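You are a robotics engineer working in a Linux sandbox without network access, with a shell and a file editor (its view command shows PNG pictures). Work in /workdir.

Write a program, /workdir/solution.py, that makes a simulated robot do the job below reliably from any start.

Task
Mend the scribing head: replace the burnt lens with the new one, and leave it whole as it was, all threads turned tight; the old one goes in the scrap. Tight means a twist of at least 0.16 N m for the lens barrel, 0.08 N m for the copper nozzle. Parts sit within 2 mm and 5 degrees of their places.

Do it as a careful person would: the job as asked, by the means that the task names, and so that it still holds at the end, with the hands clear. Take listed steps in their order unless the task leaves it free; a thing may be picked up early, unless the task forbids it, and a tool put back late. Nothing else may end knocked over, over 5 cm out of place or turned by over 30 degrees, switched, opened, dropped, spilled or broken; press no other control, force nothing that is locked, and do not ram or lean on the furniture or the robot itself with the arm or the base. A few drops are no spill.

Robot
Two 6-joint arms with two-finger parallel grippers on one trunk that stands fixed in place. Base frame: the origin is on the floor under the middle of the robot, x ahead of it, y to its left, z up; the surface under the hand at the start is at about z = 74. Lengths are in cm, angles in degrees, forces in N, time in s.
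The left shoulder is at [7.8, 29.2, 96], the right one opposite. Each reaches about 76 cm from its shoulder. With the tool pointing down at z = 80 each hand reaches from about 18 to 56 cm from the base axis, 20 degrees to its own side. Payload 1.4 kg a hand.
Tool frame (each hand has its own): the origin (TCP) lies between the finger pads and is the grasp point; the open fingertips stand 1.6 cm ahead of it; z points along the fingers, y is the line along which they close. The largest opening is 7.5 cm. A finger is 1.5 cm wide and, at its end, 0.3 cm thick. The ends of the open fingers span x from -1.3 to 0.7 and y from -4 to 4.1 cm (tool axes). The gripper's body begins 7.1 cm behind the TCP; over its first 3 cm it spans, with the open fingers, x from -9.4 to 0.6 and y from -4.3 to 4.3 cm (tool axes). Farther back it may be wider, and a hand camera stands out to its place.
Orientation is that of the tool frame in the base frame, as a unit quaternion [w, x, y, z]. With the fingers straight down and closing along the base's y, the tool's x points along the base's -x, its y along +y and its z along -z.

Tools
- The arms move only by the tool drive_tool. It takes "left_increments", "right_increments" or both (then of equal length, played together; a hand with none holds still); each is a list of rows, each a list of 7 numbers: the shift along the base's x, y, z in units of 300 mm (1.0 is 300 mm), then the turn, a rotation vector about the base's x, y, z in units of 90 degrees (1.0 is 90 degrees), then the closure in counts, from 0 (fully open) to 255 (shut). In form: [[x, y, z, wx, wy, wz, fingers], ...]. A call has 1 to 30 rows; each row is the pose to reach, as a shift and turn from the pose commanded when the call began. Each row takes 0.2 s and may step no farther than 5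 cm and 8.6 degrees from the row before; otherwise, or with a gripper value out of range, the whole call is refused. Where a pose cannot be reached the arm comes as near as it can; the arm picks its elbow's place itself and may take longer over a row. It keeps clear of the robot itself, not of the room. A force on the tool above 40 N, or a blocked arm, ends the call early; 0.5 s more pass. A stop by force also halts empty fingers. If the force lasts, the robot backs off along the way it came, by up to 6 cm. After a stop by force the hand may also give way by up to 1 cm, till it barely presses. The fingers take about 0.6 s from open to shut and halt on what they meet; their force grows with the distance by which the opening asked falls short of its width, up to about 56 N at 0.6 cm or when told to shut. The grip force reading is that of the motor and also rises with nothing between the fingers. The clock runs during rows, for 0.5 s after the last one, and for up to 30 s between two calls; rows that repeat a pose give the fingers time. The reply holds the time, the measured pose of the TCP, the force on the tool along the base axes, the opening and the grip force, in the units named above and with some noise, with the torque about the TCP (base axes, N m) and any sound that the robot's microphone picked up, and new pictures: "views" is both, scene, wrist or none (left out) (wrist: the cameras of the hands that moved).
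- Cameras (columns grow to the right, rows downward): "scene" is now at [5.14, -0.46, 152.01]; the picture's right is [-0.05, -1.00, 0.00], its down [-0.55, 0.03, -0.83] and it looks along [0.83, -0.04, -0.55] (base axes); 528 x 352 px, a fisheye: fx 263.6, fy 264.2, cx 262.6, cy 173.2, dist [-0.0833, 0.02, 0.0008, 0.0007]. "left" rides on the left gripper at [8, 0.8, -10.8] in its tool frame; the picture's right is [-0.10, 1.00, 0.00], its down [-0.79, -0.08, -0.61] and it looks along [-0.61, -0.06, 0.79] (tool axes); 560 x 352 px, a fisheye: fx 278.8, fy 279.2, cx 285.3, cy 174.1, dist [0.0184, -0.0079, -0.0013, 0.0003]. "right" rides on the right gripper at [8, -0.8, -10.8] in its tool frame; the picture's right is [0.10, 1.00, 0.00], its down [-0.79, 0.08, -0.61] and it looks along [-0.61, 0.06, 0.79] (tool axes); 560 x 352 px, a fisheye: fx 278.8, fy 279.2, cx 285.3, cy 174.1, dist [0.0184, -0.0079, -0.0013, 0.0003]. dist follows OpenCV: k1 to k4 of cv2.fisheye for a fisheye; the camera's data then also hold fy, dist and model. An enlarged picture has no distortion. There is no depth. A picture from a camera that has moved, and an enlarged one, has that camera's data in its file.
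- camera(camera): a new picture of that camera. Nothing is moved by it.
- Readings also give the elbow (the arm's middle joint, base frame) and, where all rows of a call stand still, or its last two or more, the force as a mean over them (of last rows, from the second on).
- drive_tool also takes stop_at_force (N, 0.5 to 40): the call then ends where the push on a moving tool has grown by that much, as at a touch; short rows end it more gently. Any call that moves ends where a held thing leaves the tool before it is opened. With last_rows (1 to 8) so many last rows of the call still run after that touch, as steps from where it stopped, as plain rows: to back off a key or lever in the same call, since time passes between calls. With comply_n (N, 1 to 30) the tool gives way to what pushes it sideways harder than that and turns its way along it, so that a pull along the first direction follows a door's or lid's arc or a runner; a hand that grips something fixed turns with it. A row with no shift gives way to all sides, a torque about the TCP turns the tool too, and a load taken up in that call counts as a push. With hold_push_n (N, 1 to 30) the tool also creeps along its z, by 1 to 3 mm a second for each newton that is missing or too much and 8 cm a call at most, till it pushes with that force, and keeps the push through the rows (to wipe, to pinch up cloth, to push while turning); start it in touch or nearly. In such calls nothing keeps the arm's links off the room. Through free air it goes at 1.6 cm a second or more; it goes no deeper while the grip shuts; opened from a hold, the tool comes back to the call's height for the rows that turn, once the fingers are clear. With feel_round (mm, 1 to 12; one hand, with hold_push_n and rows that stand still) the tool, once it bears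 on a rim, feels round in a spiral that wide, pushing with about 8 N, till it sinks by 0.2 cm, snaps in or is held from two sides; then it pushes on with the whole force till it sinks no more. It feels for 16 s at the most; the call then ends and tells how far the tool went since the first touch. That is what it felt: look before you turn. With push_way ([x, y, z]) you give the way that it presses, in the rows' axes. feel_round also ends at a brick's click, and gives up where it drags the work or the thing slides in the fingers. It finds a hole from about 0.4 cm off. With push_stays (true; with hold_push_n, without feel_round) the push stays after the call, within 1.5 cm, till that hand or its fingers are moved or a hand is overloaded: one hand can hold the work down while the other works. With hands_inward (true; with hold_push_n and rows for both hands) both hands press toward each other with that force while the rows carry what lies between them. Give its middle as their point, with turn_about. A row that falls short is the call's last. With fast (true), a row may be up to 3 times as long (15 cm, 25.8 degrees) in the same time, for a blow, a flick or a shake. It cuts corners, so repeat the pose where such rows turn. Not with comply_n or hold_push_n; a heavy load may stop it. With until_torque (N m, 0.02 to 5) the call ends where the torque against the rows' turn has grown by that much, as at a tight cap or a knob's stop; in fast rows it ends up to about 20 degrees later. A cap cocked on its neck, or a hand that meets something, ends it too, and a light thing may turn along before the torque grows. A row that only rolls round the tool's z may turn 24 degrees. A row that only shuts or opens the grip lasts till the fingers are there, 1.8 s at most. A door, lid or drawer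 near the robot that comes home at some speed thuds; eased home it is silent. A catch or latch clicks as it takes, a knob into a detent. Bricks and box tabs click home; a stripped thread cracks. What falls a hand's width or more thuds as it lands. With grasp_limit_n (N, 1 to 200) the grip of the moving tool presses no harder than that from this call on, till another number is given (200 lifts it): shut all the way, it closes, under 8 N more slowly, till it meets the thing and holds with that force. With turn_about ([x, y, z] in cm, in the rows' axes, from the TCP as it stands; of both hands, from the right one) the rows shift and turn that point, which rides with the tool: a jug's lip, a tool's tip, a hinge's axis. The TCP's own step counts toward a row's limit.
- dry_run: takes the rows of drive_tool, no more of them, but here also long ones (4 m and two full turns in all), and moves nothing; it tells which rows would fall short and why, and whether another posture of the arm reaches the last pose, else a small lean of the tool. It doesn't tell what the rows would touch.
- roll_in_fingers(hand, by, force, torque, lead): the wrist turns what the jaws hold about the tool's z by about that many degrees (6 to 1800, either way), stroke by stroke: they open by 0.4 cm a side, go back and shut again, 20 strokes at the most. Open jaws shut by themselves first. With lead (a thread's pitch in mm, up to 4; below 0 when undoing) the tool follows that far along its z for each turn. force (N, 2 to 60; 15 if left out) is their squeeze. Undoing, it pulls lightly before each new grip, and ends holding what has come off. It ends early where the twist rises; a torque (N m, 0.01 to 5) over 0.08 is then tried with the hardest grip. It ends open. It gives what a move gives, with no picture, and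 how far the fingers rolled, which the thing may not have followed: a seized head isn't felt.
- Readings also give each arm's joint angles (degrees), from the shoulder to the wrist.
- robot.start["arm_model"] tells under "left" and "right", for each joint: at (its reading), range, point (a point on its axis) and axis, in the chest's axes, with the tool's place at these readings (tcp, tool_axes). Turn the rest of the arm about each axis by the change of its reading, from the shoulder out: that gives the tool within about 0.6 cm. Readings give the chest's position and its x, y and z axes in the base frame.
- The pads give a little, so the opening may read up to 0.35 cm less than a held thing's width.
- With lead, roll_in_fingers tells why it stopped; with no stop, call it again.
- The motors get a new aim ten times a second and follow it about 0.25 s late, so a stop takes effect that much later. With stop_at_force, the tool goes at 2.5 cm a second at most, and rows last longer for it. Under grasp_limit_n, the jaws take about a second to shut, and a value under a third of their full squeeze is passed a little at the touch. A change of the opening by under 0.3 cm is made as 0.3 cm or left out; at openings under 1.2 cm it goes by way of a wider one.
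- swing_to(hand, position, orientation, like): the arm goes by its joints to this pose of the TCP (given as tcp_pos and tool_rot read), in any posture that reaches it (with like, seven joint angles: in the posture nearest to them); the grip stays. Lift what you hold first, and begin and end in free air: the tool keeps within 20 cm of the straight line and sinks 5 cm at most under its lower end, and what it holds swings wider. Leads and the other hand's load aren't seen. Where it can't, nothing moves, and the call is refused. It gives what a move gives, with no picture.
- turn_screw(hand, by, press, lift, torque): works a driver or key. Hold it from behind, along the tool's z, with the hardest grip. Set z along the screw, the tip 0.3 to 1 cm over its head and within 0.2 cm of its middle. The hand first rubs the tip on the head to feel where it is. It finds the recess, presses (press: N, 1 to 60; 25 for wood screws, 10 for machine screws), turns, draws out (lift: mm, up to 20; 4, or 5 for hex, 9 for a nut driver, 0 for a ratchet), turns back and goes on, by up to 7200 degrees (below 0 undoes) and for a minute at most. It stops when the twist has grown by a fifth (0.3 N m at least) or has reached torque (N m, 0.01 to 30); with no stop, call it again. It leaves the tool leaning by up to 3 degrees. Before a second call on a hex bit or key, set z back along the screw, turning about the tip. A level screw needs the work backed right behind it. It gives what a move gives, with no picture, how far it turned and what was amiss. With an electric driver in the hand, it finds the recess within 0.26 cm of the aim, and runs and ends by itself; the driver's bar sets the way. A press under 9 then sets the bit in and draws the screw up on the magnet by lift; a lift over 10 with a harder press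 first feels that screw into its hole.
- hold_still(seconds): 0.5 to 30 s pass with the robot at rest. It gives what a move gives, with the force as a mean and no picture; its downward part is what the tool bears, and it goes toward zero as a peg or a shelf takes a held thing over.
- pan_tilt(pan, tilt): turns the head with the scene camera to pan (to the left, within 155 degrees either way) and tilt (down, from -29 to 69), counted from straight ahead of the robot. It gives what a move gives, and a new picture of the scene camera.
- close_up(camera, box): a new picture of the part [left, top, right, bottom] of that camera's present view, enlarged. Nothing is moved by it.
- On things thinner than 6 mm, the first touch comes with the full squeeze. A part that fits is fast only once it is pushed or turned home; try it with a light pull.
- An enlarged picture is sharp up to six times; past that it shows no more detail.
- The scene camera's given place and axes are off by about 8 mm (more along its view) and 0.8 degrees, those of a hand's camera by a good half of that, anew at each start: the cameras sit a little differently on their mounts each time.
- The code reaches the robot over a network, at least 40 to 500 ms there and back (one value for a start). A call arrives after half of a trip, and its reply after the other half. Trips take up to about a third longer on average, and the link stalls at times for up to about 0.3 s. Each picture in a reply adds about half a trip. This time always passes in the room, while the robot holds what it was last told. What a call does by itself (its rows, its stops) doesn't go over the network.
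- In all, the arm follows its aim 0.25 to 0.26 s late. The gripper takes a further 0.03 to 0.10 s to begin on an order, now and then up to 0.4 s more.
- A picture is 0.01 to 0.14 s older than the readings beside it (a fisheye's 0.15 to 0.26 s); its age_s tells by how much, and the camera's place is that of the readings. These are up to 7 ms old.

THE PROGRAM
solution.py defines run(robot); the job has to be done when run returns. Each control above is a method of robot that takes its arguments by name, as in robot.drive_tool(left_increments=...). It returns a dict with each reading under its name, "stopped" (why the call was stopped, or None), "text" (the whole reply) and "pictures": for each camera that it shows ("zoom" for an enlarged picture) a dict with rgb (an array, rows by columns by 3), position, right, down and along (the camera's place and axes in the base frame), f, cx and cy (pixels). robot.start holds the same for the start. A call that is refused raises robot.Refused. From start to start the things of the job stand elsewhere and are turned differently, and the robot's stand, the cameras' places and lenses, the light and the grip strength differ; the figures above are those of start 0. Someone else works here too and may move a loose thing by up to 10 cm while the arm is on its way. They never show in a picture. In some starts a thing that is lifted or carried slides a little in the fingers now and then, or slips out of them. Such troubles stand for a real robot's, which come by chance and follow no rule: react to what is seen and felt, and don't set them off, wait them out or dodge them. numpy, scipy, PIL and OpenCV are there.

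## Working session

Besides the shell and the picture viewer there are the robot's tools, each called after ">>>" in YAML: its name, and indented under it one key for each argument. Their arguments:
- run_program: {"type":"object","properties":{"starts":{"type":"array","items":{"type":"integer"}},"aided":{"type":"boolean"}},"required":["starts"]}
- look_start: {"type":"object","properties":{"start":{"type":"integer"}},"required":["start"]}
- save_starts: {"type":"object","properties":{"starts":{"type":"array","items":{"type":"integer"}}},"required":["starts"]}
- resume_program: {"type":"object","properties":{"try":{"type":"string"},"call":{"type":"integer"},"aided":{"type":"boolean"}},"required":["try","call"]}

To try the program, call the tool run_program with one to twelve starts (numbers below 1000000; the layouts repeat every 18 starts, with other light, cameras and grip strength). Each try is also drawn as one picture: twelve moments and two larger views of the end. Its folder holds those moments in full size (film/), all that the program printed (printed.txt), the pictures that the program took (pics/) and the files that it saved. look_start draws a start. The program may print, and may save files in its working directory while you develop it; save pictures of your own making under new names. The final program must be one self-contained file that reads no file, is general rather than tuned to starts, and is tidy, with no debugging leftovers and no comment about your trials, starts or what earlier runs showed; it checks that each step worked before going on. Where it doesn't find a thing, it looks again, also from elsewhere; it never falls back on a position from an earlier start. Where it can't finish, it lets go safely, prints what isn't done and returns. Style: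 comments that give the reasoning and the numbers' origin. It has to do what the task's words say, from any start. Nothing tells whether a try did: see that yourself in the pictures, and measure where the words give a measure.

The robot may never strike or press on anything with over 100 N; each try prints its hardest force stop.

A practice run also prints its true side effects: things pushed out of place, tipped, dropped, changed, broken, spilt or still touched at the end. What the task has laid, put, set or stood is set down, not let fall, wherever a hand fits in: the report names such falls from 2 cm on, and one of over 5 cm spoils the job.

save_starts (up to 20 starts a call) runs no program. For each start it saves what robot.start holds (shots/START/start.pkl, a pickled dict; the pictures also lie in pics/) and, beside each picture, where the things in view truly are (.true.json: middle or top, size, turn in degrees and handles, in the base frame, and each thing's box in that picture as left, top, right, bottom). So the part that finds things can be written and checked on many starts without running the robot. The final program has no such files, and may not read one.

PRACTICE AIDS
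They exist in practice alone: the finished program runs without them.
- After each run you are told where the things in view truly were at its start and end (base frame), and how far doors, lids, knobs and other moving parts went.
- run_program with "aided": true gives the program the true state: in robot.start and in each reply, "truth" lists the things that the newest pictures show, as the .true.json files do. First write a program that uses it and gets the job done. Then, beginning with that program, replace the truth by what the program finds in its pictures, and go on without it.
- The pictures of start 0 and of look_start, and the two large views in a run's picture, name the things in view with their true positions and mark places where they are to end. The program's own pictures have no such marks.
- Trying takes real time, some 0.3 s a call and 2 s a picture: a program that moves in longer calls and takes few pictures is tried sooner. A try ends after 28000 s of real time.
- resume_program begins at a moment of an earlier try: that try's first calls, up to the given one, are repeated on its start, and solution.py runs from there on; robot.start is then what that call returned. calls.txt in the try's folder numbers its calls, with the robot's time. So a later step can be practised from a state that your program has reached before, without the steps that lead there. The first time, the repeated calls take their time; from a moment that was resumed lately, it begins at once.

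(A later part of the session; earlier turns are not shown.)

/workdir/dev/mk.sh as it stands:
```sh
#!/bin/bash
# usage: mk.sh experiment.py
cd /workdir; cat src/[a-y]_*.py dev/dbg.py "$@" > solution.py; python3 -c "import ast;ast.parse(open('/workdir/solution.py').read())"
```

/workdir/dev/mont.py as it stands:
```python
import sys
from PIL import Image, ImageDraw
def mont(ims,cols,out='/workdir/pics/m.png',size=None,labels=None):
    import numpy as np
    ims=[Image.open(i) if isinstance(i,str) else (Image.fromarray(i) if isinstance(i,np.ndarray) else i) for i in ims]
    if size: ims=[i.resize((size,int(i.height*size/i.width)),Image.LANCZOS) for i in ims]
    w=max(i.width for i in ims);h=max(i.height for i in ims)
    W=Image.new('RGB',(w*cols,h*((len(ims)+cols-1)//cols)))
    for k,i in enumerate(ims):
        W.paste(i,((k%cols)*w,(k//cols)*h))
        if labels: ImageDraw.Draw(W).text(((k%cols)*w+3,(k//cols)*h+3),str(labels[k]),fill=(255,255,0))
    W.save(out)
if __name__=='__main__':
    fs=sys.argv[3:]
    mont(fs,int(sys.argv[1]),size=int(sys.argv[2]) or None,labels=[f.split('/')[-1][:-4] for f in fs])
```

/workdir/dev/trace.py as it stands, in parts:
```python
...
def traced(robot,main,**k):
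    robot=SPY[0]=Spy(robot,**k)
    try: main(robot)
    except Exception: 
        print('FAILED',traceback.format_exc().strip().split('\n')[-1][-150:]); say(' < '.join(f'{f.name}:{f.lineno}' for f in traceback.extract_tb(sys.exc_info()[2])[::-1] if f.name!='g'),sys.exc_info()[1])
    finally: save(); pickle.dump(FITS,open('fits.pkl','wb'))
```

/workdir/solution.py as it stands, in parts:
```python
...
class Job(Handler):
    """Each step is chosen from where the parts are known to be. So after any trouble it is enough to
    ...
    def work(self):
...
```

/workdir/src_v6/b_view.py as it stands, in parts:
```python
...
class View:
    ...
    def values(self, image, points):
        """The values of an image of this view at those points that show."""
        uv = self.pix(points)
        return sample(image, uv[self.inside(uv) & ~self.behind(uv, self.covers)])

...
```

>>> run_program:
  starts: [200,201,202,203,204,205,206,207,208,209,210,211]
  aided: false

```text
start 200: the program ran to its end; ended at 509 s after 297 calls; force stops 0; side effects: none; picture: runs/048_start200/film.png
truly, at the start (base frame, cm): scribing head middle [40.4, -15.5, 76.6], turned -141.0 degrees; lens middle [36.5, -33.1, 74.9], turned 148.0 degrees; lens barrel middle [40.4, -15.5, 82.7], turned -141.0 degrees; copper nozzle middle [40.4, -15.5, 87.5], turned -141.0 degrees; scrap top [42.3, 2.1, 74.4], turned 108.0 degrees; red hose plug middle [35.3, 36.8, 74.7], turned -180.0 degrees; green hose plug middle [31.1, 38.3, 74.7], turned -180.0 degrees; yellow hose plug middle [39.5, 38.3, 74.7], turned -180.0 degrees; white hose plug middle [43.7, 36.8, 74.7], turned -180.0 degrees; lens coaster middle [43.5, -26.0, 74.3], turned -90.0 degrees; blue hose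 plug middle [47.9, 38.3, 74.7], turned -180.0 degrees; leaflet middle [60.5, -12.2, 88.3], turned -94.0 degrees; scrap tray middle [42.3, 2.1, 75.1], turned -72.0 degrees
truly, at the end (base frame, cm): scribing head middle [40.4, -15.3, 76.6], turned -141.0 degrees; lens middle [40.4, -15.3, 79.7], turned 175.0 degrees; lens barrel middle [40.4, -15.3, 82.7], turned -92.0 degrees; copper nozzle middle [40.4, -15.3, 87.5], turned -92.0 degrees; burnt lens middle [42.3, 2.1, 75.3], turned -129.0 degrees; scrap top [42.3, 2.1, 74.4], turned 108.0 degrees; green hose plug middle [31.1, 38.3, 74.7], turned -180.0 degrees; red hose plug middle [35.3, 36.8, 74.7], turned -180.0 degrees; yellow hose plug middle [39.5, 38.3, 74.7], turned -180.0 degrees; white hose plug middle [43.7, 36.8, 74.7], turned -180.0 degrees; blue hose plug middle [47.9, 38.3, 74.7], turned -180.0 degrees; lens coaster middle [43.5, -26.0, 74.3], turned -90.0 degrees; leaflet middle [60.5, -12.2, 88.3], turned -94.0 degrees
Trouble: the barrel slipped out of the fingers.
The head is mended.

start 201: the program ran to its end; ended at 545 s after 296 calls; force stops 0; side effects: none; picture: runs/048_start201/film.png
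truly, at the start (base frame, cm): scribing head middle [47.1, -8.3, 76.6], turned -146.0 degrees; lens middle [52.9, -21.8, 74.9], turned 159.0 degrees; lens barrel middle [47.1, -8.3, 82.7], turned -146.0 degrees; copper nozzle middle [47.1, -8.3, 87.5], turned -146.0 degrees; scrap top [45.8, 7.3, 74.4], turned 116.0 degrees; scrap tray middle [45.8, 7.3, 75.1], turned -64.0 degrees; lens coaster middle [48.5, -31.0, 74.3], turned -90.0 degrees; green hose plug middle [36.1, 33.3, 74.7], turned -180.0 degrees; red hose plug middle [40.3, 31.8, 74.7], turned -180.0 degrees; leaflet middle [66.3, -14.3, 88.3], turned -91.0 degrees; yellow hose plug middle [44.5, 33.3, 74.7], turned -180.0 degrees; white hose plug middle [48.7, 31.8, 74.7], turned -180.0 degrees
truly, at the end (base frame, cm): scribing head middle [47.2, -8.0, 76.6], turned -144.0 degrees; lens middle [47.2, -8.1, 79.7], turned -174.0 degrees; lens barrel middle [47.2, -8.0, 82.7], turned -82.0 degrees; copper nozzle middle [47.2, -8.0, 87.5], turned -82.0 degrees; burnt lens middle [43.9, 6.3, 75.3], turned -119.0 degrees; scrap top [45.8, 7.3, 74.4], turned 116.0 degrees; green hose plug middle [36.1, 33.3, 74.7], turned -180.0 degrees; red hose plug middle [40.3, 31.8, 74.7], turned -180.0 degrees; yellow hose plug middle [44.5, 33.3, 74.7], turned -180.0 degrees; white hose plug middle [48.7, 31.8, 74.7], turned -180.0 degrees; lens coaster middle [48.5, -31.0, 74.3], turned -90.0 degrees; blue hose plug middle [52.9, 33.3, 74.7], turned -180.0 degrees; scrap tray middle [45.8, 7.3, 75.1], turned -64.0 degrees
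The head is mended.

start 202: the program ran to its end; ended at 485 s after 261 calls; force stops 0; side effects: none; picture: runs/048_start202/film.png
truly, at the start (base frame, cm): scribing head middle [26.5, -18.7, 76.6], turned -86.0 degrees; lens middle [42.3, -16.5, 74.9], turned -119.0 degrees; lens barrel middle [26.5, -18.7, 82.7], turned -86.0 degrees; copper nozzle middle [26.5, -18.7, 87.5], turned -86.0 degrees; scrap top [34.1, 7.9, 74.4], turned 85.0 degrees; red hose plug middle [30.3, 36.8, 74.7], turned -180.0 degrees; yellow hose plug middle [34.5, 38.3, 74.7], turned -180.0 degrees; green hose plug middle [26.1, 38.3, 74.7], turned -180.0 degrees; white hose plug middle [38.7, 36.8, 74.7], turned -180.0 degrees; lens coaster middle [38.5, -26.0, 74.3], turned -90.0 degrees; blue hose plug middle [42.9, 38.3, 74.7], turned -180.0 degrees; scrap tray middle [34.1, 7.9, 75.1], turned -95.0 degrees; leaflet middle [55.8, -13.0, 88.3], turned -91.0 degrees
truly, at the end (base frame, cm): scribing head middle [26.5, -18.6, 76.6], turned -86.0 degrees; lens middle [26.5, -18.6, 79.7], turned -88.0 degrees; lens barrel middle [26.5, -18.6, 82.7], turned -16.0 degrees; copper nozzle middle [26.5, -18.6, 87.5], turned -16.0 degrees; burnt lens middle [34.0, 7.9, 75.3], turned -75.0 degrees; scrap top [34.1, 7.9, 74.4], turned 85.0 degrees; green hose plug middle [26.1, 38.3, 74.7], turned -180.0 degrees; red hose plug middle [30.3, 36.8, 74.7], turned -180.0 degrees; yellow hose plug middle [34.5, 38.3, 74.7], turned -180.0 degrees; white hose plug middle [38.7, 36.8, 74.7], turned -180.0 degrees; blue hose plug middle [42.9, 38.3, 74.7], turned -180.0 degrees; lens coaster middle [38.5, -26.0, 74.3], turned -90.0 degrees; leaflet middle [55.8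, -13.0, 88.3], turned -91.0 degrees; scrap tray middle [34.1, 7.9, 75.1], turned -95.0 degrees
The head is mended.

start 203: the program ran to its end; ended at 465 s after 269 calls; force stops 0; side effects: none; picture: runs/048_start203/film.png
truly, at the start (base frame, cm): scribing head middle [29.6, 8.6, 76.6], turned -17.0 degrees; lens middle [32.1, 23.0, 74.9], turned -17.0 degrees; lens barrel middle [29.6, 8.6, 82.7], turned -17.0 degrees; copper nozzle middle [29.6, 8.6, 87.5], turned -17.0 degrees; scrap top [22.0, 39.6, 74.4], turned 131.0 degrees; leaflet middle [51.5, 27.9, 88.3], turned -45.0 degrees; scrap tray middle [22.0, 39.6, 75.1], turned -49.0 degrees; lens coaster middle [45.6, 8.8, 74.3], turned -45.0 degrees
truly, at the end (base frame, cm): scribing head middle [29.8, 8.5, 76.6], turned -18.0 degrees; lens barrel middle [29.8, 8.5, 82.7], turned 63.0 degrees; copper nozzle middle [29.8, 8.5, 87.5], turned 63.0 degrees; burnt lens middle [24.8, 39.4, 75.3], turned 93.0 degrees; scrap top [22.0, 39.6, 74.4], turned 131.0 degrees; scrap tray middle [22.0, 39.6, 75.1], turned -49.0 degrees; leaflet middle [51.5, 27.9, 88.3], turned -45.0 degrees; white hose plug middle [1.4, 53.4, 74.7], turned -135.0 degrees; blue hose plug middle [3.3, 57.4, 74.7], turned -135.0 degrees; yellow hose plug middle [-2.6, 51.5, 74.7], turned -135.0 degrees; lens coaster middle [45.6, 8.8, 74.3], turned -45.0 degrees
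The head is mended.

start 204: the program ran to its end; ended at 473 s after 272 calls; force stops 0; side effects: none; picture: runs/048_start204/film.png
truly, at the start (base frame, cm): scribing head middle [47.6, 3.4, 76.6], turned -56.0 degrees; lens middle [53.4, 13.4, 74.9], turned -118.0 degrees; lens barrel middle [47.6, 3.4, 82.7], turned -56.0 degrees; copper nozzle middle [47.6, 3.4, 87.5], turned -56.0 degrees; scrap top [36.5, 22.0, 74.4], turned 119.0 degrees; scrap tray middle [36.5, 22.0, 75.1], turned -61.0 degrees; leaflet middle [59.2, 35.5, 88.3], turned -45.0 degrees; lens coaster middle [59.8, 8.8, 74.3], turned -45.0 degrees
truly, at the end (base frame, cm): scribing head middle [47.7, 3.1, 76.6], turned -63.0 degrees; lens middle [47.7, 3.1, 79.7], turned 106.0 degrees; spacer ring middle [47.7, 3.1, 81.1], turned 9.0 degrees; cover window middle [47.7, 3.1, 82.5], turned 9.0 degrees; gas ring middle [47.8, 3.0, 83.9], turned 9.0 degrees; lens barrel middle [47.7, 3.1, 82.7], turned 9.0 degrees; copper nozzle middle [47.7, 3.1, 87.5], turned 9.0 degrees; burnt lens middle [36.6, 22.2, 75.3], turned -36.0 degrees; scrap top [36.5, 22.0, 74.4], turned 119.0 degrees; scrap tray middle [36.5, 22.0, 75.1], turned -61.0 degrees; leaflet middle [59.2, 35.5, 88.3], turned -45.0 degrees
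Trouble: the new lens is not where or as it was.
The head is mended.

start 205: the program ran to its end; ended at 782 s after 415 calls; force stops 0; side effects: none; picture: runs/048_start205/film.png
truly, at the start (base frame, cm): scribing head middle [38.3, 9.0, 76.6], turned -123.0 degrees; lens middle [35.9, 22.1, 74.9], turned -139.0 degrees; lens barrel middle [38.3, 9.0, 82.7], turned -123.0 degrees; copper nozzle middle [38.3, 9.0, 87.5], turned -123.0 degrees; scrap top [23.3, 31.5, 74.4], turned 115.0 degrees; leaflet middle [46.3, 33.0, 88.3], turned -44.0 degrees; scrap tray middle [23.3, 31.5, 75.1], turned -65.0 degrees; lens coaster middle [49.1, 5.3, 74.3], turned -45.0 degrees
truly, at the end (base frame, cm): scribing head middle [38.5, 8.6, 76.6], turned -126.0 degrees; lens middle [38.4, 8.6, 79.7], turned -161.0 degrees; spacer ring middle [38.5, 8.6, 81.1], turned -109.0 degrees; cover window middle [38.5, 8.6, 82.5], turned -84.0 degrees; gas ring middle [38.5, 8.5, 83.9], turned -84.0 degrees; lens barrel middle [38.5, 8.6, 82.7], turned -60.0 degrees; copper nozzle middle [38.5, 8.6, 87.5], turned -60.0 degrees; burnt lens middle [24.9, 32.4, 75.3], turned -27.0 degrees; scrap top [23.3, 31.5, 74.4], turned 115.0 degrees; leaflet middle [46.3, 33.0, 88.3], turned -44.0 degrees; scrap tray middle [23.3, 31.5, 75.1], turned -65.0 degrees; blue hose plug middle [6.8, 53.9, 74.7], turned -135.0 degrees
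Trouble: the spacer ring with what is on it has slid in the fingers.
Trouble: the spacer ring with what is on it is not where or as it was.
The head is mended.

start 206: the program ran to its end; ended at 443 s after 277 calls; force stops 0; side effects: none; picture: runs/048_start206/film.png
truly, at the start (base frame, cm): scribing head middle [48.2, -7.2, 76.6], turned -90.0 degrees; lens middle [61.4, -13.5, 74.9], turned -154.0 degrees; lens barrel middle [48.2, -7.2, 82.7], turned -90.0 degrees; copper nozzle middle [48.2, -7.2, 87.5], turned -90.0 degrees; scrap top [56.3, 9.1, 74.4], turned 83.0 degrees; scrap tray middle [56.3, 9.1, 75.1], turned -97.0 degrees; green hose plug middle [46.1, 33.3, 74.7], turned -180.0 degrees; lens coaster middle [58.5, -31.0, 74.3], turned -90.0 degrees; red hose plug middle [50.3, 31.8, 74.7], turned -180.0 degrees
truly, at the end (base frame, cm): scribing head middle [48.3, -7.7, 76.6], turned -97.0 degrees; lens barrel middle [48.3, -7.7, 82.7], turned -28.0 degrees; copper nozzle middle [48.3, -7.7, 87.5], turned -28.0 degrees; burnt lens middle [55.0, 7.6, 75.3], turned -75.0 degrees; scrap top [56.3, 9.1, 74.4], turned 83.0 degrees; green hose plug middle [46.1, 33.3, 74.7], turned -180.0 degrees; red hose plug middle [50.3, 31.8, 74.7], turned -180.0 degrees; yellow hose plug middle [54.5, 33.3, 74.7], turned -180.0 degrees; lens coaster middle [58.5, -31.0, 74.3], turned -90.0 degrees; white hose plug middle [58.7, 31.8, 74.7], turned -180.0 degrees; blue hose plug middle [62.9, 33.3, 74.7], turned -180.0 degrees
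Trouble: the barrel slipped out of the fingers.
The head is mended.

start 207: the program ran to its end; ended at 458 s after 280 calls; force stops 0; side effects: none; picture: runs/048_start207/film.png
truly, at the start (base frame, cm): scribing head middle [48.9, -9.5, 76.6], turned -61.0 degrees; lens middle [68.4, -8.0, 74.9], turned 19.0 degrees; lens barrel middle [48.9, -9.5, 82.7], turned -61.0 degrees; copper nozzle middle [48.9, -9.5, 87.5], turned -61.0 degrees; scrap top [39.1, 5.8, 74.4], turned 104.0 degrees; scrap tray middle [39.1, 5.8, 75.1], turned -76.0 degrees; red hose plug middle [20.2, 22.7, 74.7], turned -135.0 degrees; green hose plug middle [16.2, 20.8, 74.7], turned -135.0 degrees; yellow hose plug middle [22.1, 26.7, 74.7], turned -135.0 degrees; white hose plug middle [26.2, 28.6, 74.7], turned -135.0 degrees; blue hose plug middle [28.1, 32.7, 74.7], turned -135.0 degrees
truly, at the end (base frame, cm): scribing head middle [49.7, -9.4, 76.6], turned -72.0 degrees; lens middle [49.6, -9.4, 79.7], turned -8.0 degrees; lens barrel middle [49.7, -9.4, 82.7], turned -9.0 degrees; copper nozzle middle [49.7, -9.4, 87.5], turned -9.0 degrees; burnt lens middle [39.3, 5.9, 75.3], turned -34.0 degrees; scrap top [39.1, 5.8, 74.4], turned 104.0 degrees; blue hose plug middle [28.1, 32.7, 74.7], turned -135.0 degrees; white hose plug middle [26.2, 28.6, 74.7], turned -135.0 degrees; yellow hose plug middle [22.1, 26.7, 74.7], turned -135.0 degrees; red hose plug middle [20.2, 22.7, 74.7], turned -135.0 degrees; green hose plug middle [16.2, 20.8, 74.7], turned -135.0 degrees; scrap tray middle [39.1, 5.8, 75.1], turned -76.0 degrees
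The head is mended.

start 208: the program ran to its end; ended at 571 s after 297 calls; force stops 0; side effects: none; picture: runs/048_start208/film.png
truly, at the start (base frame, cm): scribing head middle [36.2, -5.1, 76.6], turned -114.0 degrees; lens middle [23.3, -7.0, 74.9], turned 128.0 degrees; lens barrel middle [36.2, -5.1, 82.7], turned -114.0 degrees; copper nozzle middle [36.2, -5.1, 87.5], turned -114.0 degrees; scrap top [37.0, 13.3, 74.4], turned 74.0 degrees; lens coaster middle [38.5, -16.0, 74.3], turned -90.0 degrees; scrap tray middle [37.0, 13.3, 75.1], turned -106.0 degrees; leaflet middle [54.4, -5.1, 88.3], turned -88.0 degrees
truly, at the end (base frame, cm): scribing head middle [36.2, -4.8, 76.6], turned -121.0 degrees; lens middle [36.2, -4.8, 79.7], turned 77.0 degrees; lens barrel middle [36.2, -4.8, 82.7], turned -47.0 degrees; copper nozzle middle [36.2, -4.8, 87.5], turned -47.0 degrees; burnt lens middle [37.1, 13.0, 75.3], turned -107.0 degrees; scrap top [37.0, 13.3, 74.4], turned 74.0 degrees; red hose plug middle [30.3, 46.8, 74.7], turned -180.0 degrees; green hose plug middle [26.1, 48.3, 74.7], turned -180.0 degrees; yellow hose plug middle [34.5, 48.3, 74.7], turned -180.0 degrees; white hose plug middle [38.7, 46.8, 74.7], turned -180.0 degrees; blue hose plug middle [42.9, 48.3, 74.7], turned -180.0 degrees; lens coaster middle [38.5, -16.0, 74.3], turned -90.0 degrees; scrap tray middle [37.0, 13.3, 75.1], turned -106.0 degrees; leaflet middle [54.4, -5.1, 88.3], turned -88.0 degrees
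Trouble: the new lens is not where or as it was.
Trouble: the new lens is not where or as it was.
The head is mended.

start 209: the program ran to its end; ended at 424 s after 273 calls; force stops 0; side effects: none; picture: runs/048_start209/film.png
truly, at the start (base frame, cm): scribing head middle [40.3, -14.6, 76.6], turned -162.0 degrees; lens middle [40.3, -40.8, 74.9], turned 4.0 degrees; lens barrel middle [40.3, -14.6, 82.7], turned -162.0 degrees; copper nozzle middle [40.3, -14.6, 87.5], turned -162.0 degrees; scrap top [36.3, 4.5, 74.4], turned 85.0 degrees; scrap tray middle [36.3, 4.5, 75.1], turned -95.0 degrees; lens coaster middle [38.5, -36.0, 74.3], turned -90.0 degrees; leaflet middle [56.5, -14.3, 88.3], turned -89.0 degrees; red hose plug middle [30.3, 26.8, 74.7], turned -180.0 degrees; green hose plug middle [26.1, 28.3, 74.7], turned -180.0 degrees; yellow hose plug middle [34.5, 28.3, 74.7], turned -180.0 degrees; white hose plug middle [38.7, 26.8, 74.7], turned -180.0 degrees; blue hose plug middle [42.9, 28.3, 74.7], turned -180.0 degrees
truly, at the end (base frame, cm): scribing head middle [40.4, -14.5, 76.6], turned -162.0 degrees; lens middle [40.4, -14.5, 79.7], turned 44.0 degrees; lens barrel middle [40.4, -14.5, 82.7], turned -93.0 degrees; copper nozzle middle [40.4, -14.5, 87.5], turned -93.0 degrees; burnt lens middle [36.4, 4.5, 75.3], turned -146.0 degrees; scrap top [36.3, 4.5, 74.4], turned 85.0 degrees; green hose plug middle [26.1, 28.3, 74.7], turned -180.0 degrees; red hose plug middle [30.3, 26.8, 74.7], turned -180.0 degrees; yellow hose plug middle [34.5, 28.3, 74.7], turned -180.0 degrees; lens coaster middle [38.5, -36.0, 74.3], turned -90.0 degrees; white hose plug middle [38.7, 26.8, 74.7], turned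 -180.0 degrees; blue hose plug middle [42.9, 28.3, 74.7], turned -180.0 degrees; leaflet middle [56.5, -14.3, 88.3], turned -89.0 degrees; scrap tray middle [36.3, 4.5, 75.1], turned -95.0 degrees
The head is mended.

start 210: the program ran to its end; ended at 482 s after 278 calls; force stops 0; side effects: none; picture: runs/048_start210/film.png
truly, at the start (base frame, cm): scribing head middle [45.1, -10.0, 76.6], turned -49.0 degrees; lens middle [53.4, 10.2, 74.9], turned 139.0 degrees; lens barrel middle [45.1, -10.0, 82.7], turned -49.0 degrees; copper nozzle middle [45.1, -10.0, 87.5], turned -49.0 degrees; scrap top [41.2, 12.0, 74.4], turned 95.0 degrees; scrap tray middle [41.2, 12.0, 75.1], turned -85.0 degrees; lens coaster middle [48.5, -21.0, 74.3], turned -90.0 degrees; leaflet middle [65.9, -0.9, 88.3], turned -91.0 degrees
truly, at the end (base frame, cm): scribing head middle [45.2, -9.9, 76.6], turned -51.0 degrees; lens middle [45.1, -9.9, 79.7], turned 125.0 degrees; lens barrel middle [45.2, -9.9, 82.7], turned 11.0 degrees; copper nozzle middle [45.2, -9.9, 87.5], turned 11.0 degrees; burnt lens middle [41.3, 9.9, 75.3], turned -27.0 degrees; scrap top [41.2, 12.0, 74.4], turned 95.0 degrees; green hose plug middle [36.1, 43.3, 74.7], turned -180.0 degrees; red hose plug middle [40.3, 41.8, 74.7], turned -180.0 degrees; yellow hose plug middle [44.5, 43.3, 74.7], turned -180.0 degrees; white hose plug middle [48.7, 41.8, 74.7], turned -180.0 degrees; blue hose plug middle [52.9, 43.3, 74.7], turned -180.0 degrees; lens coaster middle [48.5, -21.0, 74.3], turned -90.0 degrees; scrap tray middle [41.2, 12.0, 75.1], turned -85.0 degrees
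The head is mended.

start 211: the program ran to its end; ended at 646 s after 438 calls; force stops 0; side effects: none; picture: runs/048_start211/film.png
truly, at the start (base frame, cm): scribing head middle [38.0, 7.0, 76.6], turned -39.0 degrees; lens middle [24.9, 1.4, 74.9], turned -162.0 degrees; lens barrel middle [38.0, 7.0, 82.7], turned -39.0 degrees; copper nozzle middle [38.0, 7.0, 87.5], turned -39.0 degrees; scrap top [39.4, 24.2, 74.4], turned 85.0 degrees; scrap tray middle [39.4, 24.2, 75.1], turned -95.0 degrees; lens coaster middle [38.5, -16.0, 74.3], turned -90.0 degrees; leaflet middle [56.2, -0.8, 88.3], turned -92.0 degrees; red hose plug middle [30.3, 46.8, 74.7], turned -180.0 degrees; white hose plug middle [38.7, 46.8, 74.7], turned -180.0 degrees; green hose plug middle [26.1, 48.3, 74.7], turned -180.0 degrees; yellow hose plug middle [34.5, 48.3, 74.7], turned -180.0 degrees; blue hose plug middle [42.9, 48.3, 74.7], turned -180.0 degrees
truly, at the end (base frame, cm): scribing head middle [38.0, 6.8, 76.6], turned -36.0 degrees; lens middle [38.0, 6.8, 79.7], turned -52.0 degrees; spacer ring middle [37.9, 6.8, 81.1], turned -30.0 degrees; cover window middle [37.9, 6.9, 82.5], turned -30.0 degrees; gas ring middle [37.9, 6.9, 83.9], turned -34.0 degrees; lens barrel middle [34.3, -4.9, 78.4], turned 23.0 degrees; copper nozzle middle [34.3, -4.9, 83.2], turned 23.0 degrees; burnt lens middle [28.0, 14.8, 74.9], turned -68.0 degrees; scrap top [39.4, 24.2, 74.4], turned 85.0 degrees; red hose plug middle [30.3, 46.8, 74.7], turned -180.0 degrees; green hose plug middle [26.1, 48.3, 74.7], turned -180.0 degrees; scrap tray middle [39.4, 24.2, 75.1], turned -95.0 degrees; lens coaster middle [38.5, -16.0, 74.3], turned -90.0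 degrees
Trouble: the new lens is not where or as it was.
Trouble: the barrel won't go on to its seat.
Trouble: the barrel won't go on to its seat.
Trouble: the barrel won't go on to its seat.
Trouble: the barrel won't go on to its seat.
Trouble: the barrel won't go on to its seat.
Not finished: the head is not whole; the threads are not tight; the burnt lens has not been seen in the scrap.
```

View /workdir/runs/048_start211/film.png

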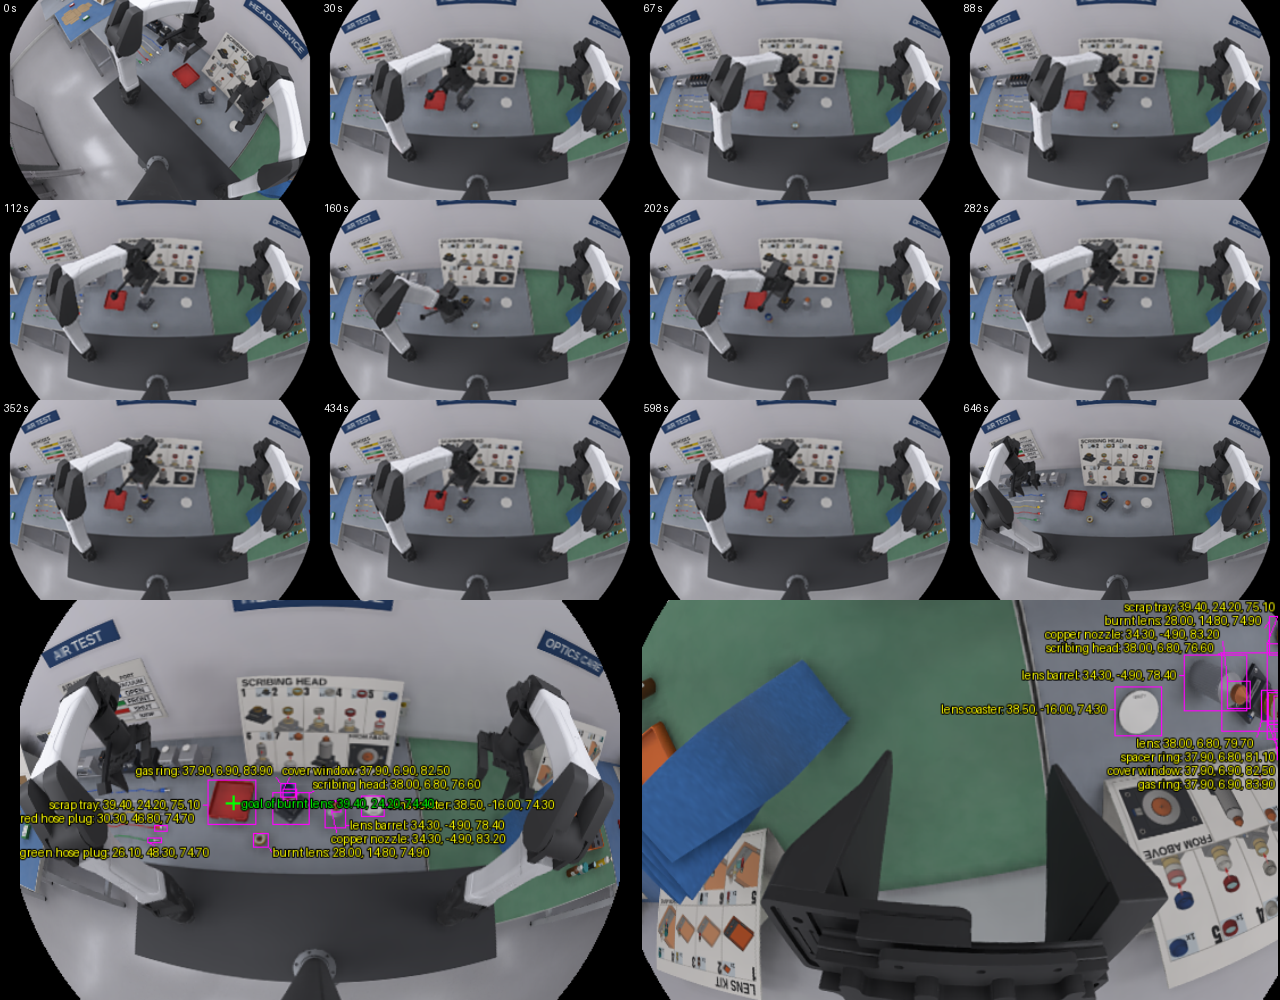

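```bash
cd /workdir; ls runs/048_start211; ls runs/048_start211/pics | grep png | wc -l; sed -n 135,200p runs/048_start211/calls.txt | cut -c1-200; cat dev/mp.py
```

```text
calls.txt
film
film.png
pics
printed.txt
solution.py
141
135 239.4 s drive_tool
136 239.7 s close_up
137 241.3 s drive_tool
138 241.5 s close_up
139 244.1 s drive_tool
140 244.3 s close_up
141 246.3 s drive_tool
142 248.0 s drive_tool
143 248.2 s close_up
144 250.4 s drive_tool
145 252.5 s drive_tool
146 252.7 s close_up
147 255.5 s drive_tool
148 255.7 s close_up
149 257.0 s drive_tool
150 258.2 s drive_tool
151 259.3 s drive_tool
152 261.6 s drive_tool
153 263.1 s drive_tool
154 267.3 s drive_tool
155 267.5 s close_up
156 269.5 s drive_tool
157 269.6 s close_up
158 271.4 s drive_tool
159 271.6 s close_up
160 273.4 s drive_tool
161 273.6 s close_up
162 275.3 s drive_tool
163 275.5 s close_up
164 277.6 s drive_tool
165 279.1 s drive_tool
166 280.4 s drive_tool
167 280.6 s close_up
168 282.4 s drive_tool
169 282.6 s close_up
170 284.3 s drive_tool
171 284.5 s close_up
172 286.2 s drive_tool
173 286.4 s close_up
174 288.3 s drive_tool
175 289.6 s drive_tool
176 290.9 s drive_tool
177 291.1 s close_up
178 292.9 s drive_tool
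179 293.1 s close_up
180 294.8 s drive_tool
181 295.0 s close_up
182 296.7 s drive_tool
183 296.9 s close_up
184 298.9 s drive_tool
185 300.4 s drive_tool
186 301.7 s drive_tool
187 301.9 s close_up
188 303.6 s drive_tool
189 303.8 s close_up
190 305.4 s drive_tool
191 305.6 s close_up
192 307.3 s drive_tool
193 307.5 s close_up
194 309.4 s drive_tool
195 310.7 s drive_tool
196 315.5 s drive_tool
197 315.7 s close_up
198 317.3 s drive_tool
199 319.2 s drive_tool
200 320.7 s drive_tool
# usage: mp.py RUNDIR idx... : montage of the run's own pictures
import sys,glob,cv2,numpy as np
d=sys.argv[1]; ims=[]
for i in sys.argv[2:]:
    f=glob.glob(f'/workdir/runs/{d}/pics/{int(i):03d}_*.png')[0]; im=cv2.imread(f)
    im=cv2.resize(im,(int(400*im.shape[1]/im.shape[0]),400),interpolation=cv2.INTER_AREA); cv2.putText(im,i,(4,16),0,0.6,(0,255,255),2); ims.append(im)
rows=[[]]
for im in ims:
    if sum(x.shape[1] for x in rows[-1])+im.shape[1]>1650: rows.append([])
    rows[-1].append(im)
rows=[np.hstack(r) for r in rows]; w=max(r.shape[1] for r in rows)
cv2.imwrite('/workdir/pics/m.png',np.vstack([np.pad(r,((0,0),(0,w-r.shape[1]),(0,0))) for r in rows]))
```

```bash
cd /workdir; ls runs/048_start211/pics | grep png | sed -n 52,75p | tr '\n' ' '; python3 - <<'EOF'
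n=0
for l in open('/workdir/runs/048_start211/calls.txt'):
    p=l.split()
    if len(p)>3 and p[3] in('close_up','camera','pan_tilt'):
        n+=1
        if 140<int(p[0])<200: print(p[0],n,end='; ')
EOF
```

```text
191_zoom.png 193_zoom.png 195_zoom.png 199_zoom.png 202_zoom.png 204_zoom.png 206_zoom.png 210_zoom.png 212_zoom.png 214_zoom.png 216_zoom.png 221_zoom.png 223_zoom.png 225_zoom.png 227_zoom.png 232_zoom.png 239_zoom.png 243_zoom.png 247_zoom.png 249_zoom.png 257_zoom.png 259_zoom.png 261_zoom.png 263_zoom.png 143 44; 146 45; 148 46; 155 47; 157 48; 159 49; 161 50; 163 51; 167 52; 169 53; 171 54; 173 55; 177 56; 179 57; 181 58; 183 59; 187 60; 189 61; 191 62; 193 63; 197 64; 
```

```bash
cd /workdir; ls runs/048_start211/pics | grep png | sed -n 36,52p | tr '\n' ' '; python3 dev/mp.py 048_start211 155 157 159 161 163 167 169 173
```

```text
139_zoom.png 141_zoom.png 143_zoom.png 147_zoom.png 150_zoom.png 152_zoom.png 161_zoom.png 164_zoom.png 166_zoom.png 168_zoom.png 170_zoom.png 173_zoom.png 177_zoom.png 179_zoom.png 187_zoom.png 189_zoom.png 191_zoom.png Traceback (most recent call last):
  File "/workdir/dev/mp.py", line 5, in <module>
    f=glob.glob(f'/workdir/runs/{d}/pics/{int(i):03d}_*.png')[0]; im=cv2.imread(f)
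      ~~~~~~~~~~~~~~~~~~~~~~~~~~~~~~~~~~~~~~~~~~~~~~~~~~~~~~~^^^
IndexError: list index out of range
```

View /workdir/pics/m.png

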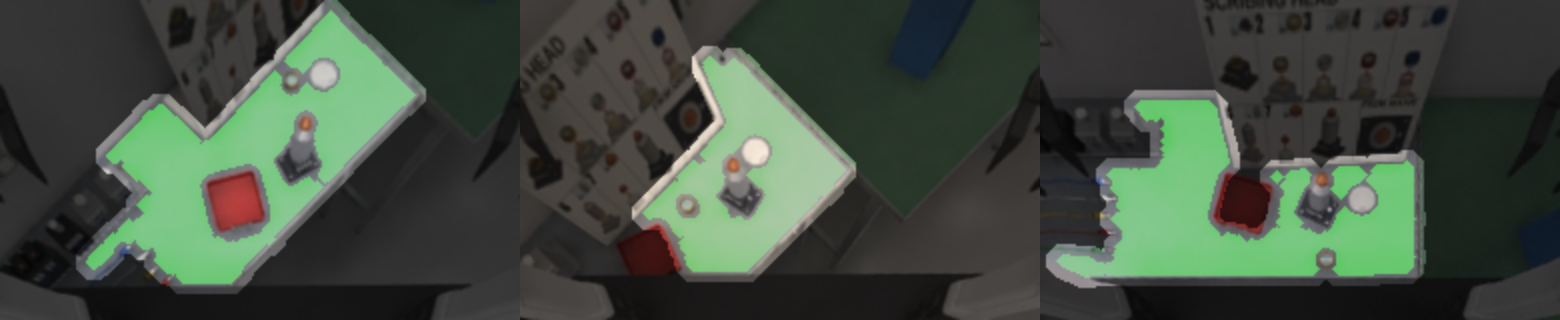

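```bash
cd /workdir; python3 dev/mp.py 048_start211 187 189 191 193 195 199 202 206
```

```text
(no output)
```

View /workdir/pics/m.png

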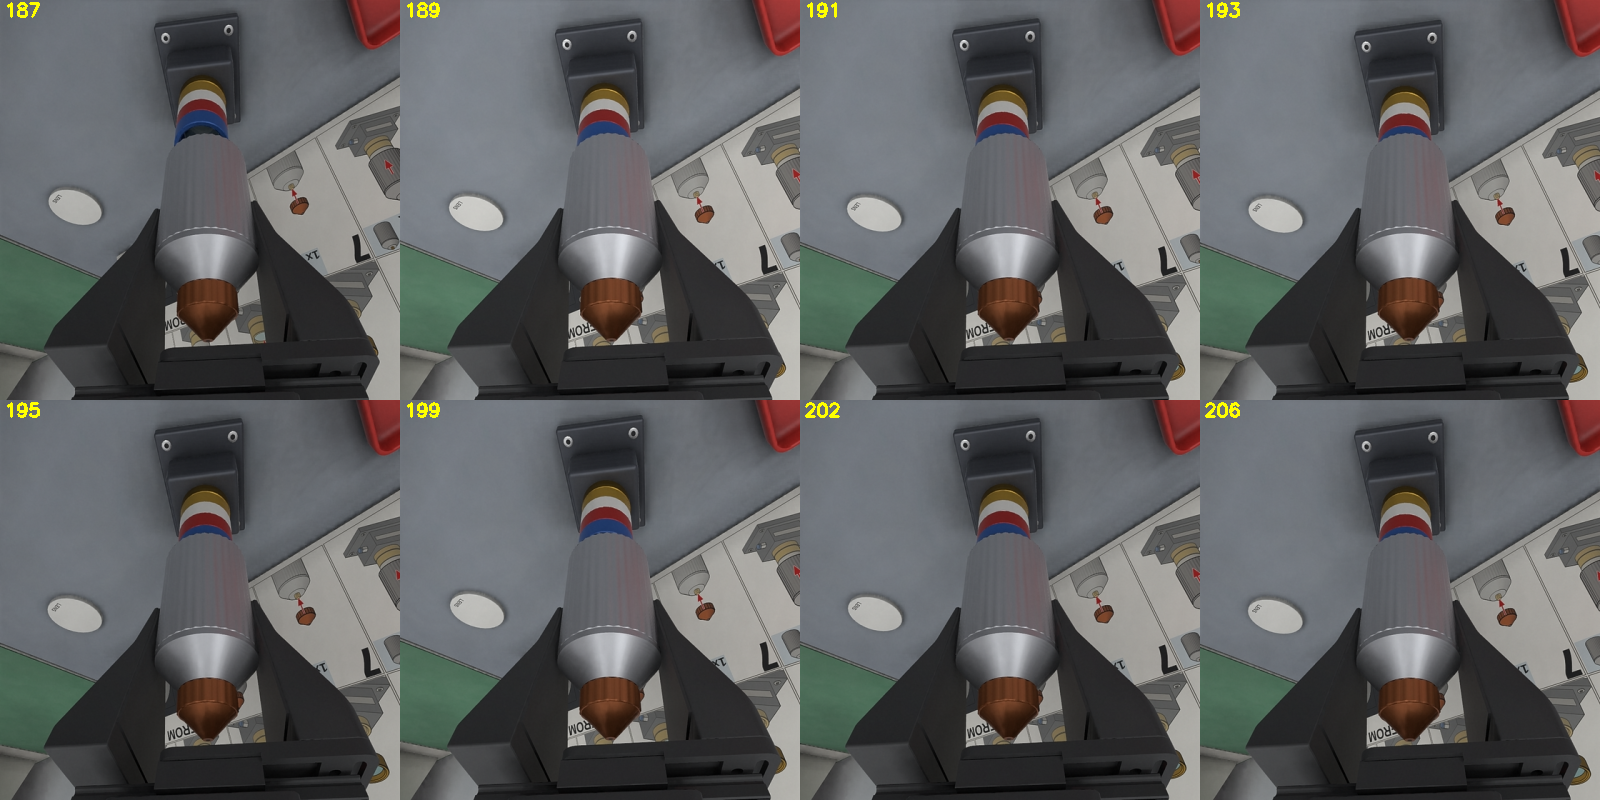

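```bash
cd /workdir; cp solution.py solution_v6.py; cat dev/r1.py; cat > /tmp/r.py <<'EOF'
def run(robot):
    _put=Job.put_on
    def put_on(self,part):
        try: _put(self,part)
        except Trouble as e:
            if "won't" in str(e): raise RuntimeError(str(e))
            raise
        if isinstance(part,Barrel): raise RuntimeError('barrel is on')
    Job.put_on=put_on
    traced(robot,lambda robot:Job(robot).work())
EOF
dev/mk.sh dev/trace.py /tmp/r.py; cat dev/fits.py
```

```text
def run(robot):
    traced(robot,lambda robot:Job(robot).work())
# usage: fits.py run start idx|name... : draws the fitted outlines
import sys; sys.path.insert(0,'/workdir/dev')
from tools import *
d=glob.glob(f'/workdir/runs/{int(sys.argv[1]):03d}_start{sys.argv[2]}')[0]
L=pickle.load(open(d+'/log.pkl','rb')); F=pickle.load(open(d+'/fits.pkl','rb'))
want=[int(a) for a in sys.argv[3:]]; ims=[]
for i in want:
    pic=list(L[i][2]['pictures'].values())[0]; im=None
    for f in F:
        if f[0]==i:
            v=View(pic); v.T=f[3]; im=draw(v,f[4],f[7] if im is None else (),im)
    if im is None: im=draw(View(pic))
    im=cv2.resize(im,(int(500*im.shape[1]/im.shape[0]),500),interpolation=cv2.INTER_AREA)
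    cv2.putText(im,f'{i} '+' '.join(f'{f[1][:5]} {f[2]:.2f}' for f in F if f[0]==i),(4,16),0,0.5,(255,255,0),1); ims.append(im)
rows=[np.hstack(ims[i:i+3]) for i in range(0,len(ims),3)]; w=max(r.shape[1] for r in rows)
cv2.imwrite('/workdir/pics/m.png',np.vstack([np.pad(r,((0,0),(0,w-r.shape[1]),(0,0))) for r in rows])[...,::-1])
```

>>> run_program:
  starts: [211]
  aided: true

```text
start 211: the program ran to its end; ended at 273 s after 157 calls; force stops 0; side effects: none; picture: runs/049_start211/film.png
truly, at the start (base frame, cm): scribing head middle [38.0, 7.0, 76.6], turned -39.0 degrees; lens middle [24.9, 1.4, 74.9], turned -162.0 degrees; lens barrel middle [38.0, 7.0, 82.7], turned -39.0 degrees; copper nozzle middle [38.0, 7.0, 87.5], turned -39.0 degrees; scrap top [39.4, 24.2, 74.4], turned 85.0 degrees; scrap tray middle [39.4, 24.2, 75.1], turned -95.0 degrees; lens coaster middle [38.5, -16.0, 74.3], turned -90.0 degrees; leaflet middle [56.2, -0.8, 88.3], turned -92.0 degrees; red hose plug middle [30.3, 46.8, 74.7], turned -180.0 degrees; white hose plug middle [38.7, 46.8, 74.7], turned -180.0 degrees; green hose plug middle [26.1, 48.3, 74.7], turned -180.0 degrees; yellow hose plug middle [34.5, 48.3, 74.7], turned -180.0 degrees; blue hose plug middle [42.9, 48.3, 74.7], turned -180.0 degrees
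truly, at the end (base frame, cm): scribing head middle [38.0, 7.0, 76.6], turned -38.0 degrees; lens middle [38.0, 6.9, 79.7], turned -144.0 degrees; spacer ring middle [38.0, 6.9, 81.1], turned -39.0 degrees; cover window middle [38.0, 6.9, 82.5], turned -39.0 degrees; gas ring middle [38.0, 7.0, 83.9], turned -39.0 degrees; lens barrel middle [38.0, 7.0, 83.0], turned 40.0 degrees; copper nozzle middle [38.0, 7.0, 87.8], turned 40.0 degrees; burnt lens middle [28.1, 15.0, 74.9], turned -69.0 degrees; scrap top [39.4, 24.2, 74.4], turned 85.0 degrees; leaflet middle [56.2, -0.8, 88.3], turned -92.0 degrees; scrap tray middle [39.4, 24.2, 75.1], turned -95.0 degrees; lens coaster middle [38.5, -16.0, 74.3], turned -90.0 degrees
Trouble: the new lens is not where or as it was.
FAILED RuntimeError: barrel is on
```

```bash
cd /workdir; awk '$1>=140' runs/049_start211/dbg.txt | cut -c1-230; python3 dev/fits.py 49 211 $(awk '$1>=140 && /fit barrel/{print $1}' runs/049_start211/dbg.txt | uniq | tail -6)
```

```text
 142   squeeze (45, 4.64) True 4.56
 143  put_on barrel t 250.9
 143   route 13 to [36.48  6.98 91.6 ] hd -37 lean 15 clear 1.5
 145   fit barrel 0.76 d [ 0.1  -0.1   0.07 -0.46 -0.73  0.  ] at [36.68  6.93 86.28]
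 145   fit head 0.95 d [ 0.06  0.1   0.06  0.24 -0.1   0.09] at [36.76  6.93 74.17]
 147   fit barrel 0.78 d [-0.05  0.01  0.02 -0.17  0.01 -0.  ] at [36.61  7.   85.25]
 147   fit head 0.98 d [-0.04  0.04 -0.03  0.07  0.   -0.02] at [36.73  6.96 74.14]
 147   off [-0.11  0.06  6.51]
 149   fit barrel 0.79 d [ 0.05 -0.02 -0.03  0.13 -0.    0.  ] at [36.63  6.93 85.13]
 149   fit head 0.97 d [-0.04 -0.09 -0.    0.04 -0.06 -0.24] at [36.68  6.87 74.13]
 149   off [-0.04  0.08  6.4 ]
 153   lag [-0.14 -0.02  0.07  0.12  0.08  0.06] F [-1.1   1.64  2.7 ] M 0.02 hd -37.2 z 83.85
 154   fit barrel 0.97 d [-0.02 -0.03 -0.   -0.53 -0.11 -0.  ] at [36.68  6.84 78.72]
 154   fit head 1.00 d [-0.03 -0.01 -0.01  0.3   1.04 -0.2 ] at [36.66  6.86 74.12]
 154   off [-0.05  0.02  0.  ]
 157   fit head 1.00 d [ 0.12  0.07 -0.02 -0.6  -0.93 -0.05] at [36.77  6.94 74.1 ]
 157   fit head 1.00 d [-0.02  0.02 -0.02  0.72  1.15 -0.02] at [36.75  6.95 74.09]
 157   fit barrel 1.00 d [-0.07  0.05  0.04 -0.74 -1.22  0.  ] at [36.77  6.94 78.72]
 157   check True ['new', 'spa', 'cov', 'gas'] True askew False
 157    TRUE head [38.0, 7.0, 76.6] y-38 t0; lens [38.0, 6.9, 79.7] y-144 t0; barrel [38.0, 7.0, 83.0] y40 t0; spacer [38.0, 6.9, 81.1] y-39 t0; cover [38.0, 6.9, 82.5] y-39 t0; gas [38.0, 7.0, 83.9] y-39 t0; burnt [28.1, 15.0, 74
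 157  put_on:2343 < carry:1925 < step:2208 < work:2234 < <lambda>:2345 < traced:2332 barrel is on
```

View /workdir/pics/m.png

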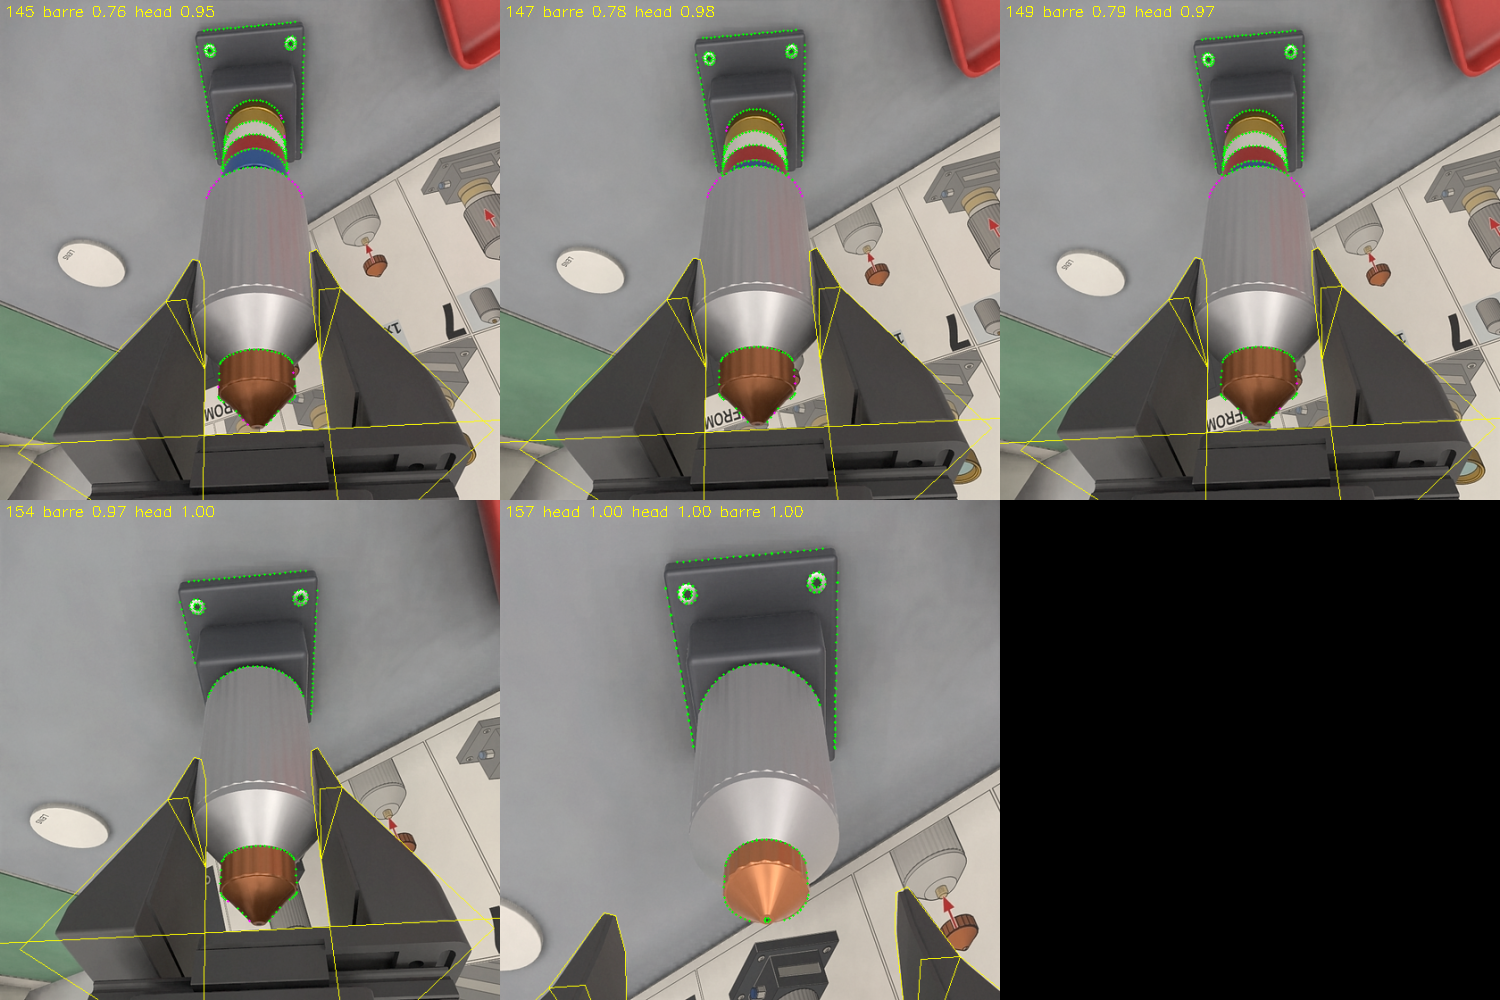

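```bash
cd /workdir; sed -n 1,40p dev/tools.py; cat runs/048_start211/pics/189_zoom.json; cat > /tmp/a.py <<'EOF'
import sys; sys.path.insert(0,'/workdir/dev')
from tools import *
import json
from PIL import Image
d='/workdir/runs/049_start211'
L=pickle.load(open(d+'/log.pkl','rb')); F=pickle.load(open(d+'/fits.pkl','rb'))
fb=[f for f in F if f[0]==147 and f[1]=='barrel'][0]; fh=[f for f in F if f[0]==147 and f[1]=='head'][0]
pic=list(L[147][2]['pictures'].values())[0]; print({k:v for k,v in pic.items() if k!='rgb'})
EOF
python3 /tmp/a.py
```

```text
import sys,pickle,glob,json
sys.path.insert(0,'/workdir/dev')
from mont import mont
for _f in sorted(glob.glob('/workdir/src/[a-y]_*.py')): exec(compile(open(_f).read(),_f,'exec'))
np.set_printoptions(suppress=True,linewidth=170,precision=2)
class Fake:
    def __init__(s,start): s.start=start
def draw(view,edges=None,solids=(),im=None,gamma=0.8):
    if im is None: im=(255*np.clip(view.image/1.9,0,1)**gamma).astype(np.uint8).copy()
    for so in solids: cv2.polylines(im,[cv2.convexHull(np.clip(view.pix(so),-3000,3000).astype(np.int32))],True,(255,255,0),1)
    if edges is not None and len(edges):
        uv,n,off,found=find_edges(view,edges,2.5)
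        for u,o,f in zip(uv,off,found): cv2.circle(im,tuple(np.round(u).astype(int)),1,(0,255,0) if f and abs(o)<1.5 else (255,0,255),-1)
    return im
def truths(n):
    d={}
    for c in ['scene','right','left']:
        for t in json.load(open(f'/workdir/shots/{n%18}/pics/000_{c}.true.json'))['things']: d[t['name']]=t
    return d
def replay(run):
    L=pickle.load(open(glob.glob(f'/workdir/runs/{run:03d}_*/log.pkl')[0],'rb')); return L
def survey_log(lay):
    n=lay+18
    return pickle.load(open(sorted(glob.glob(f'/workdir/runs/01[34]_start{n}/log.pkl'))[-1],'rb'))
def all_truth(L):
    d={}
    for _,_,r in L:
        for t in r.get('truth',[]) or []: d[t['name']]=t
    return d
{"position": [29.61, 13.45, 99.27], "right": [0.6675, 0.7439, 0.033], "down": [0.4068, -0.4013, 0.8207], "along": [0.6237, -0.5344, -0.5704], "f": 402.0, "cx": 297.1, "cy": 334.6, "age_s": 0.173}{'position': array([29.44, 13.22, 98.71]), 'right': array([0.67, 0.74, 0.03]), 'down': array([ 0.41, -0.41,  0.82]), 'along': array([ 0.62, -0.53, -0.58]), 'f': 399.1, 'cx': 289.9, 'cy': 332.9, 'age_s': 0.178}
```

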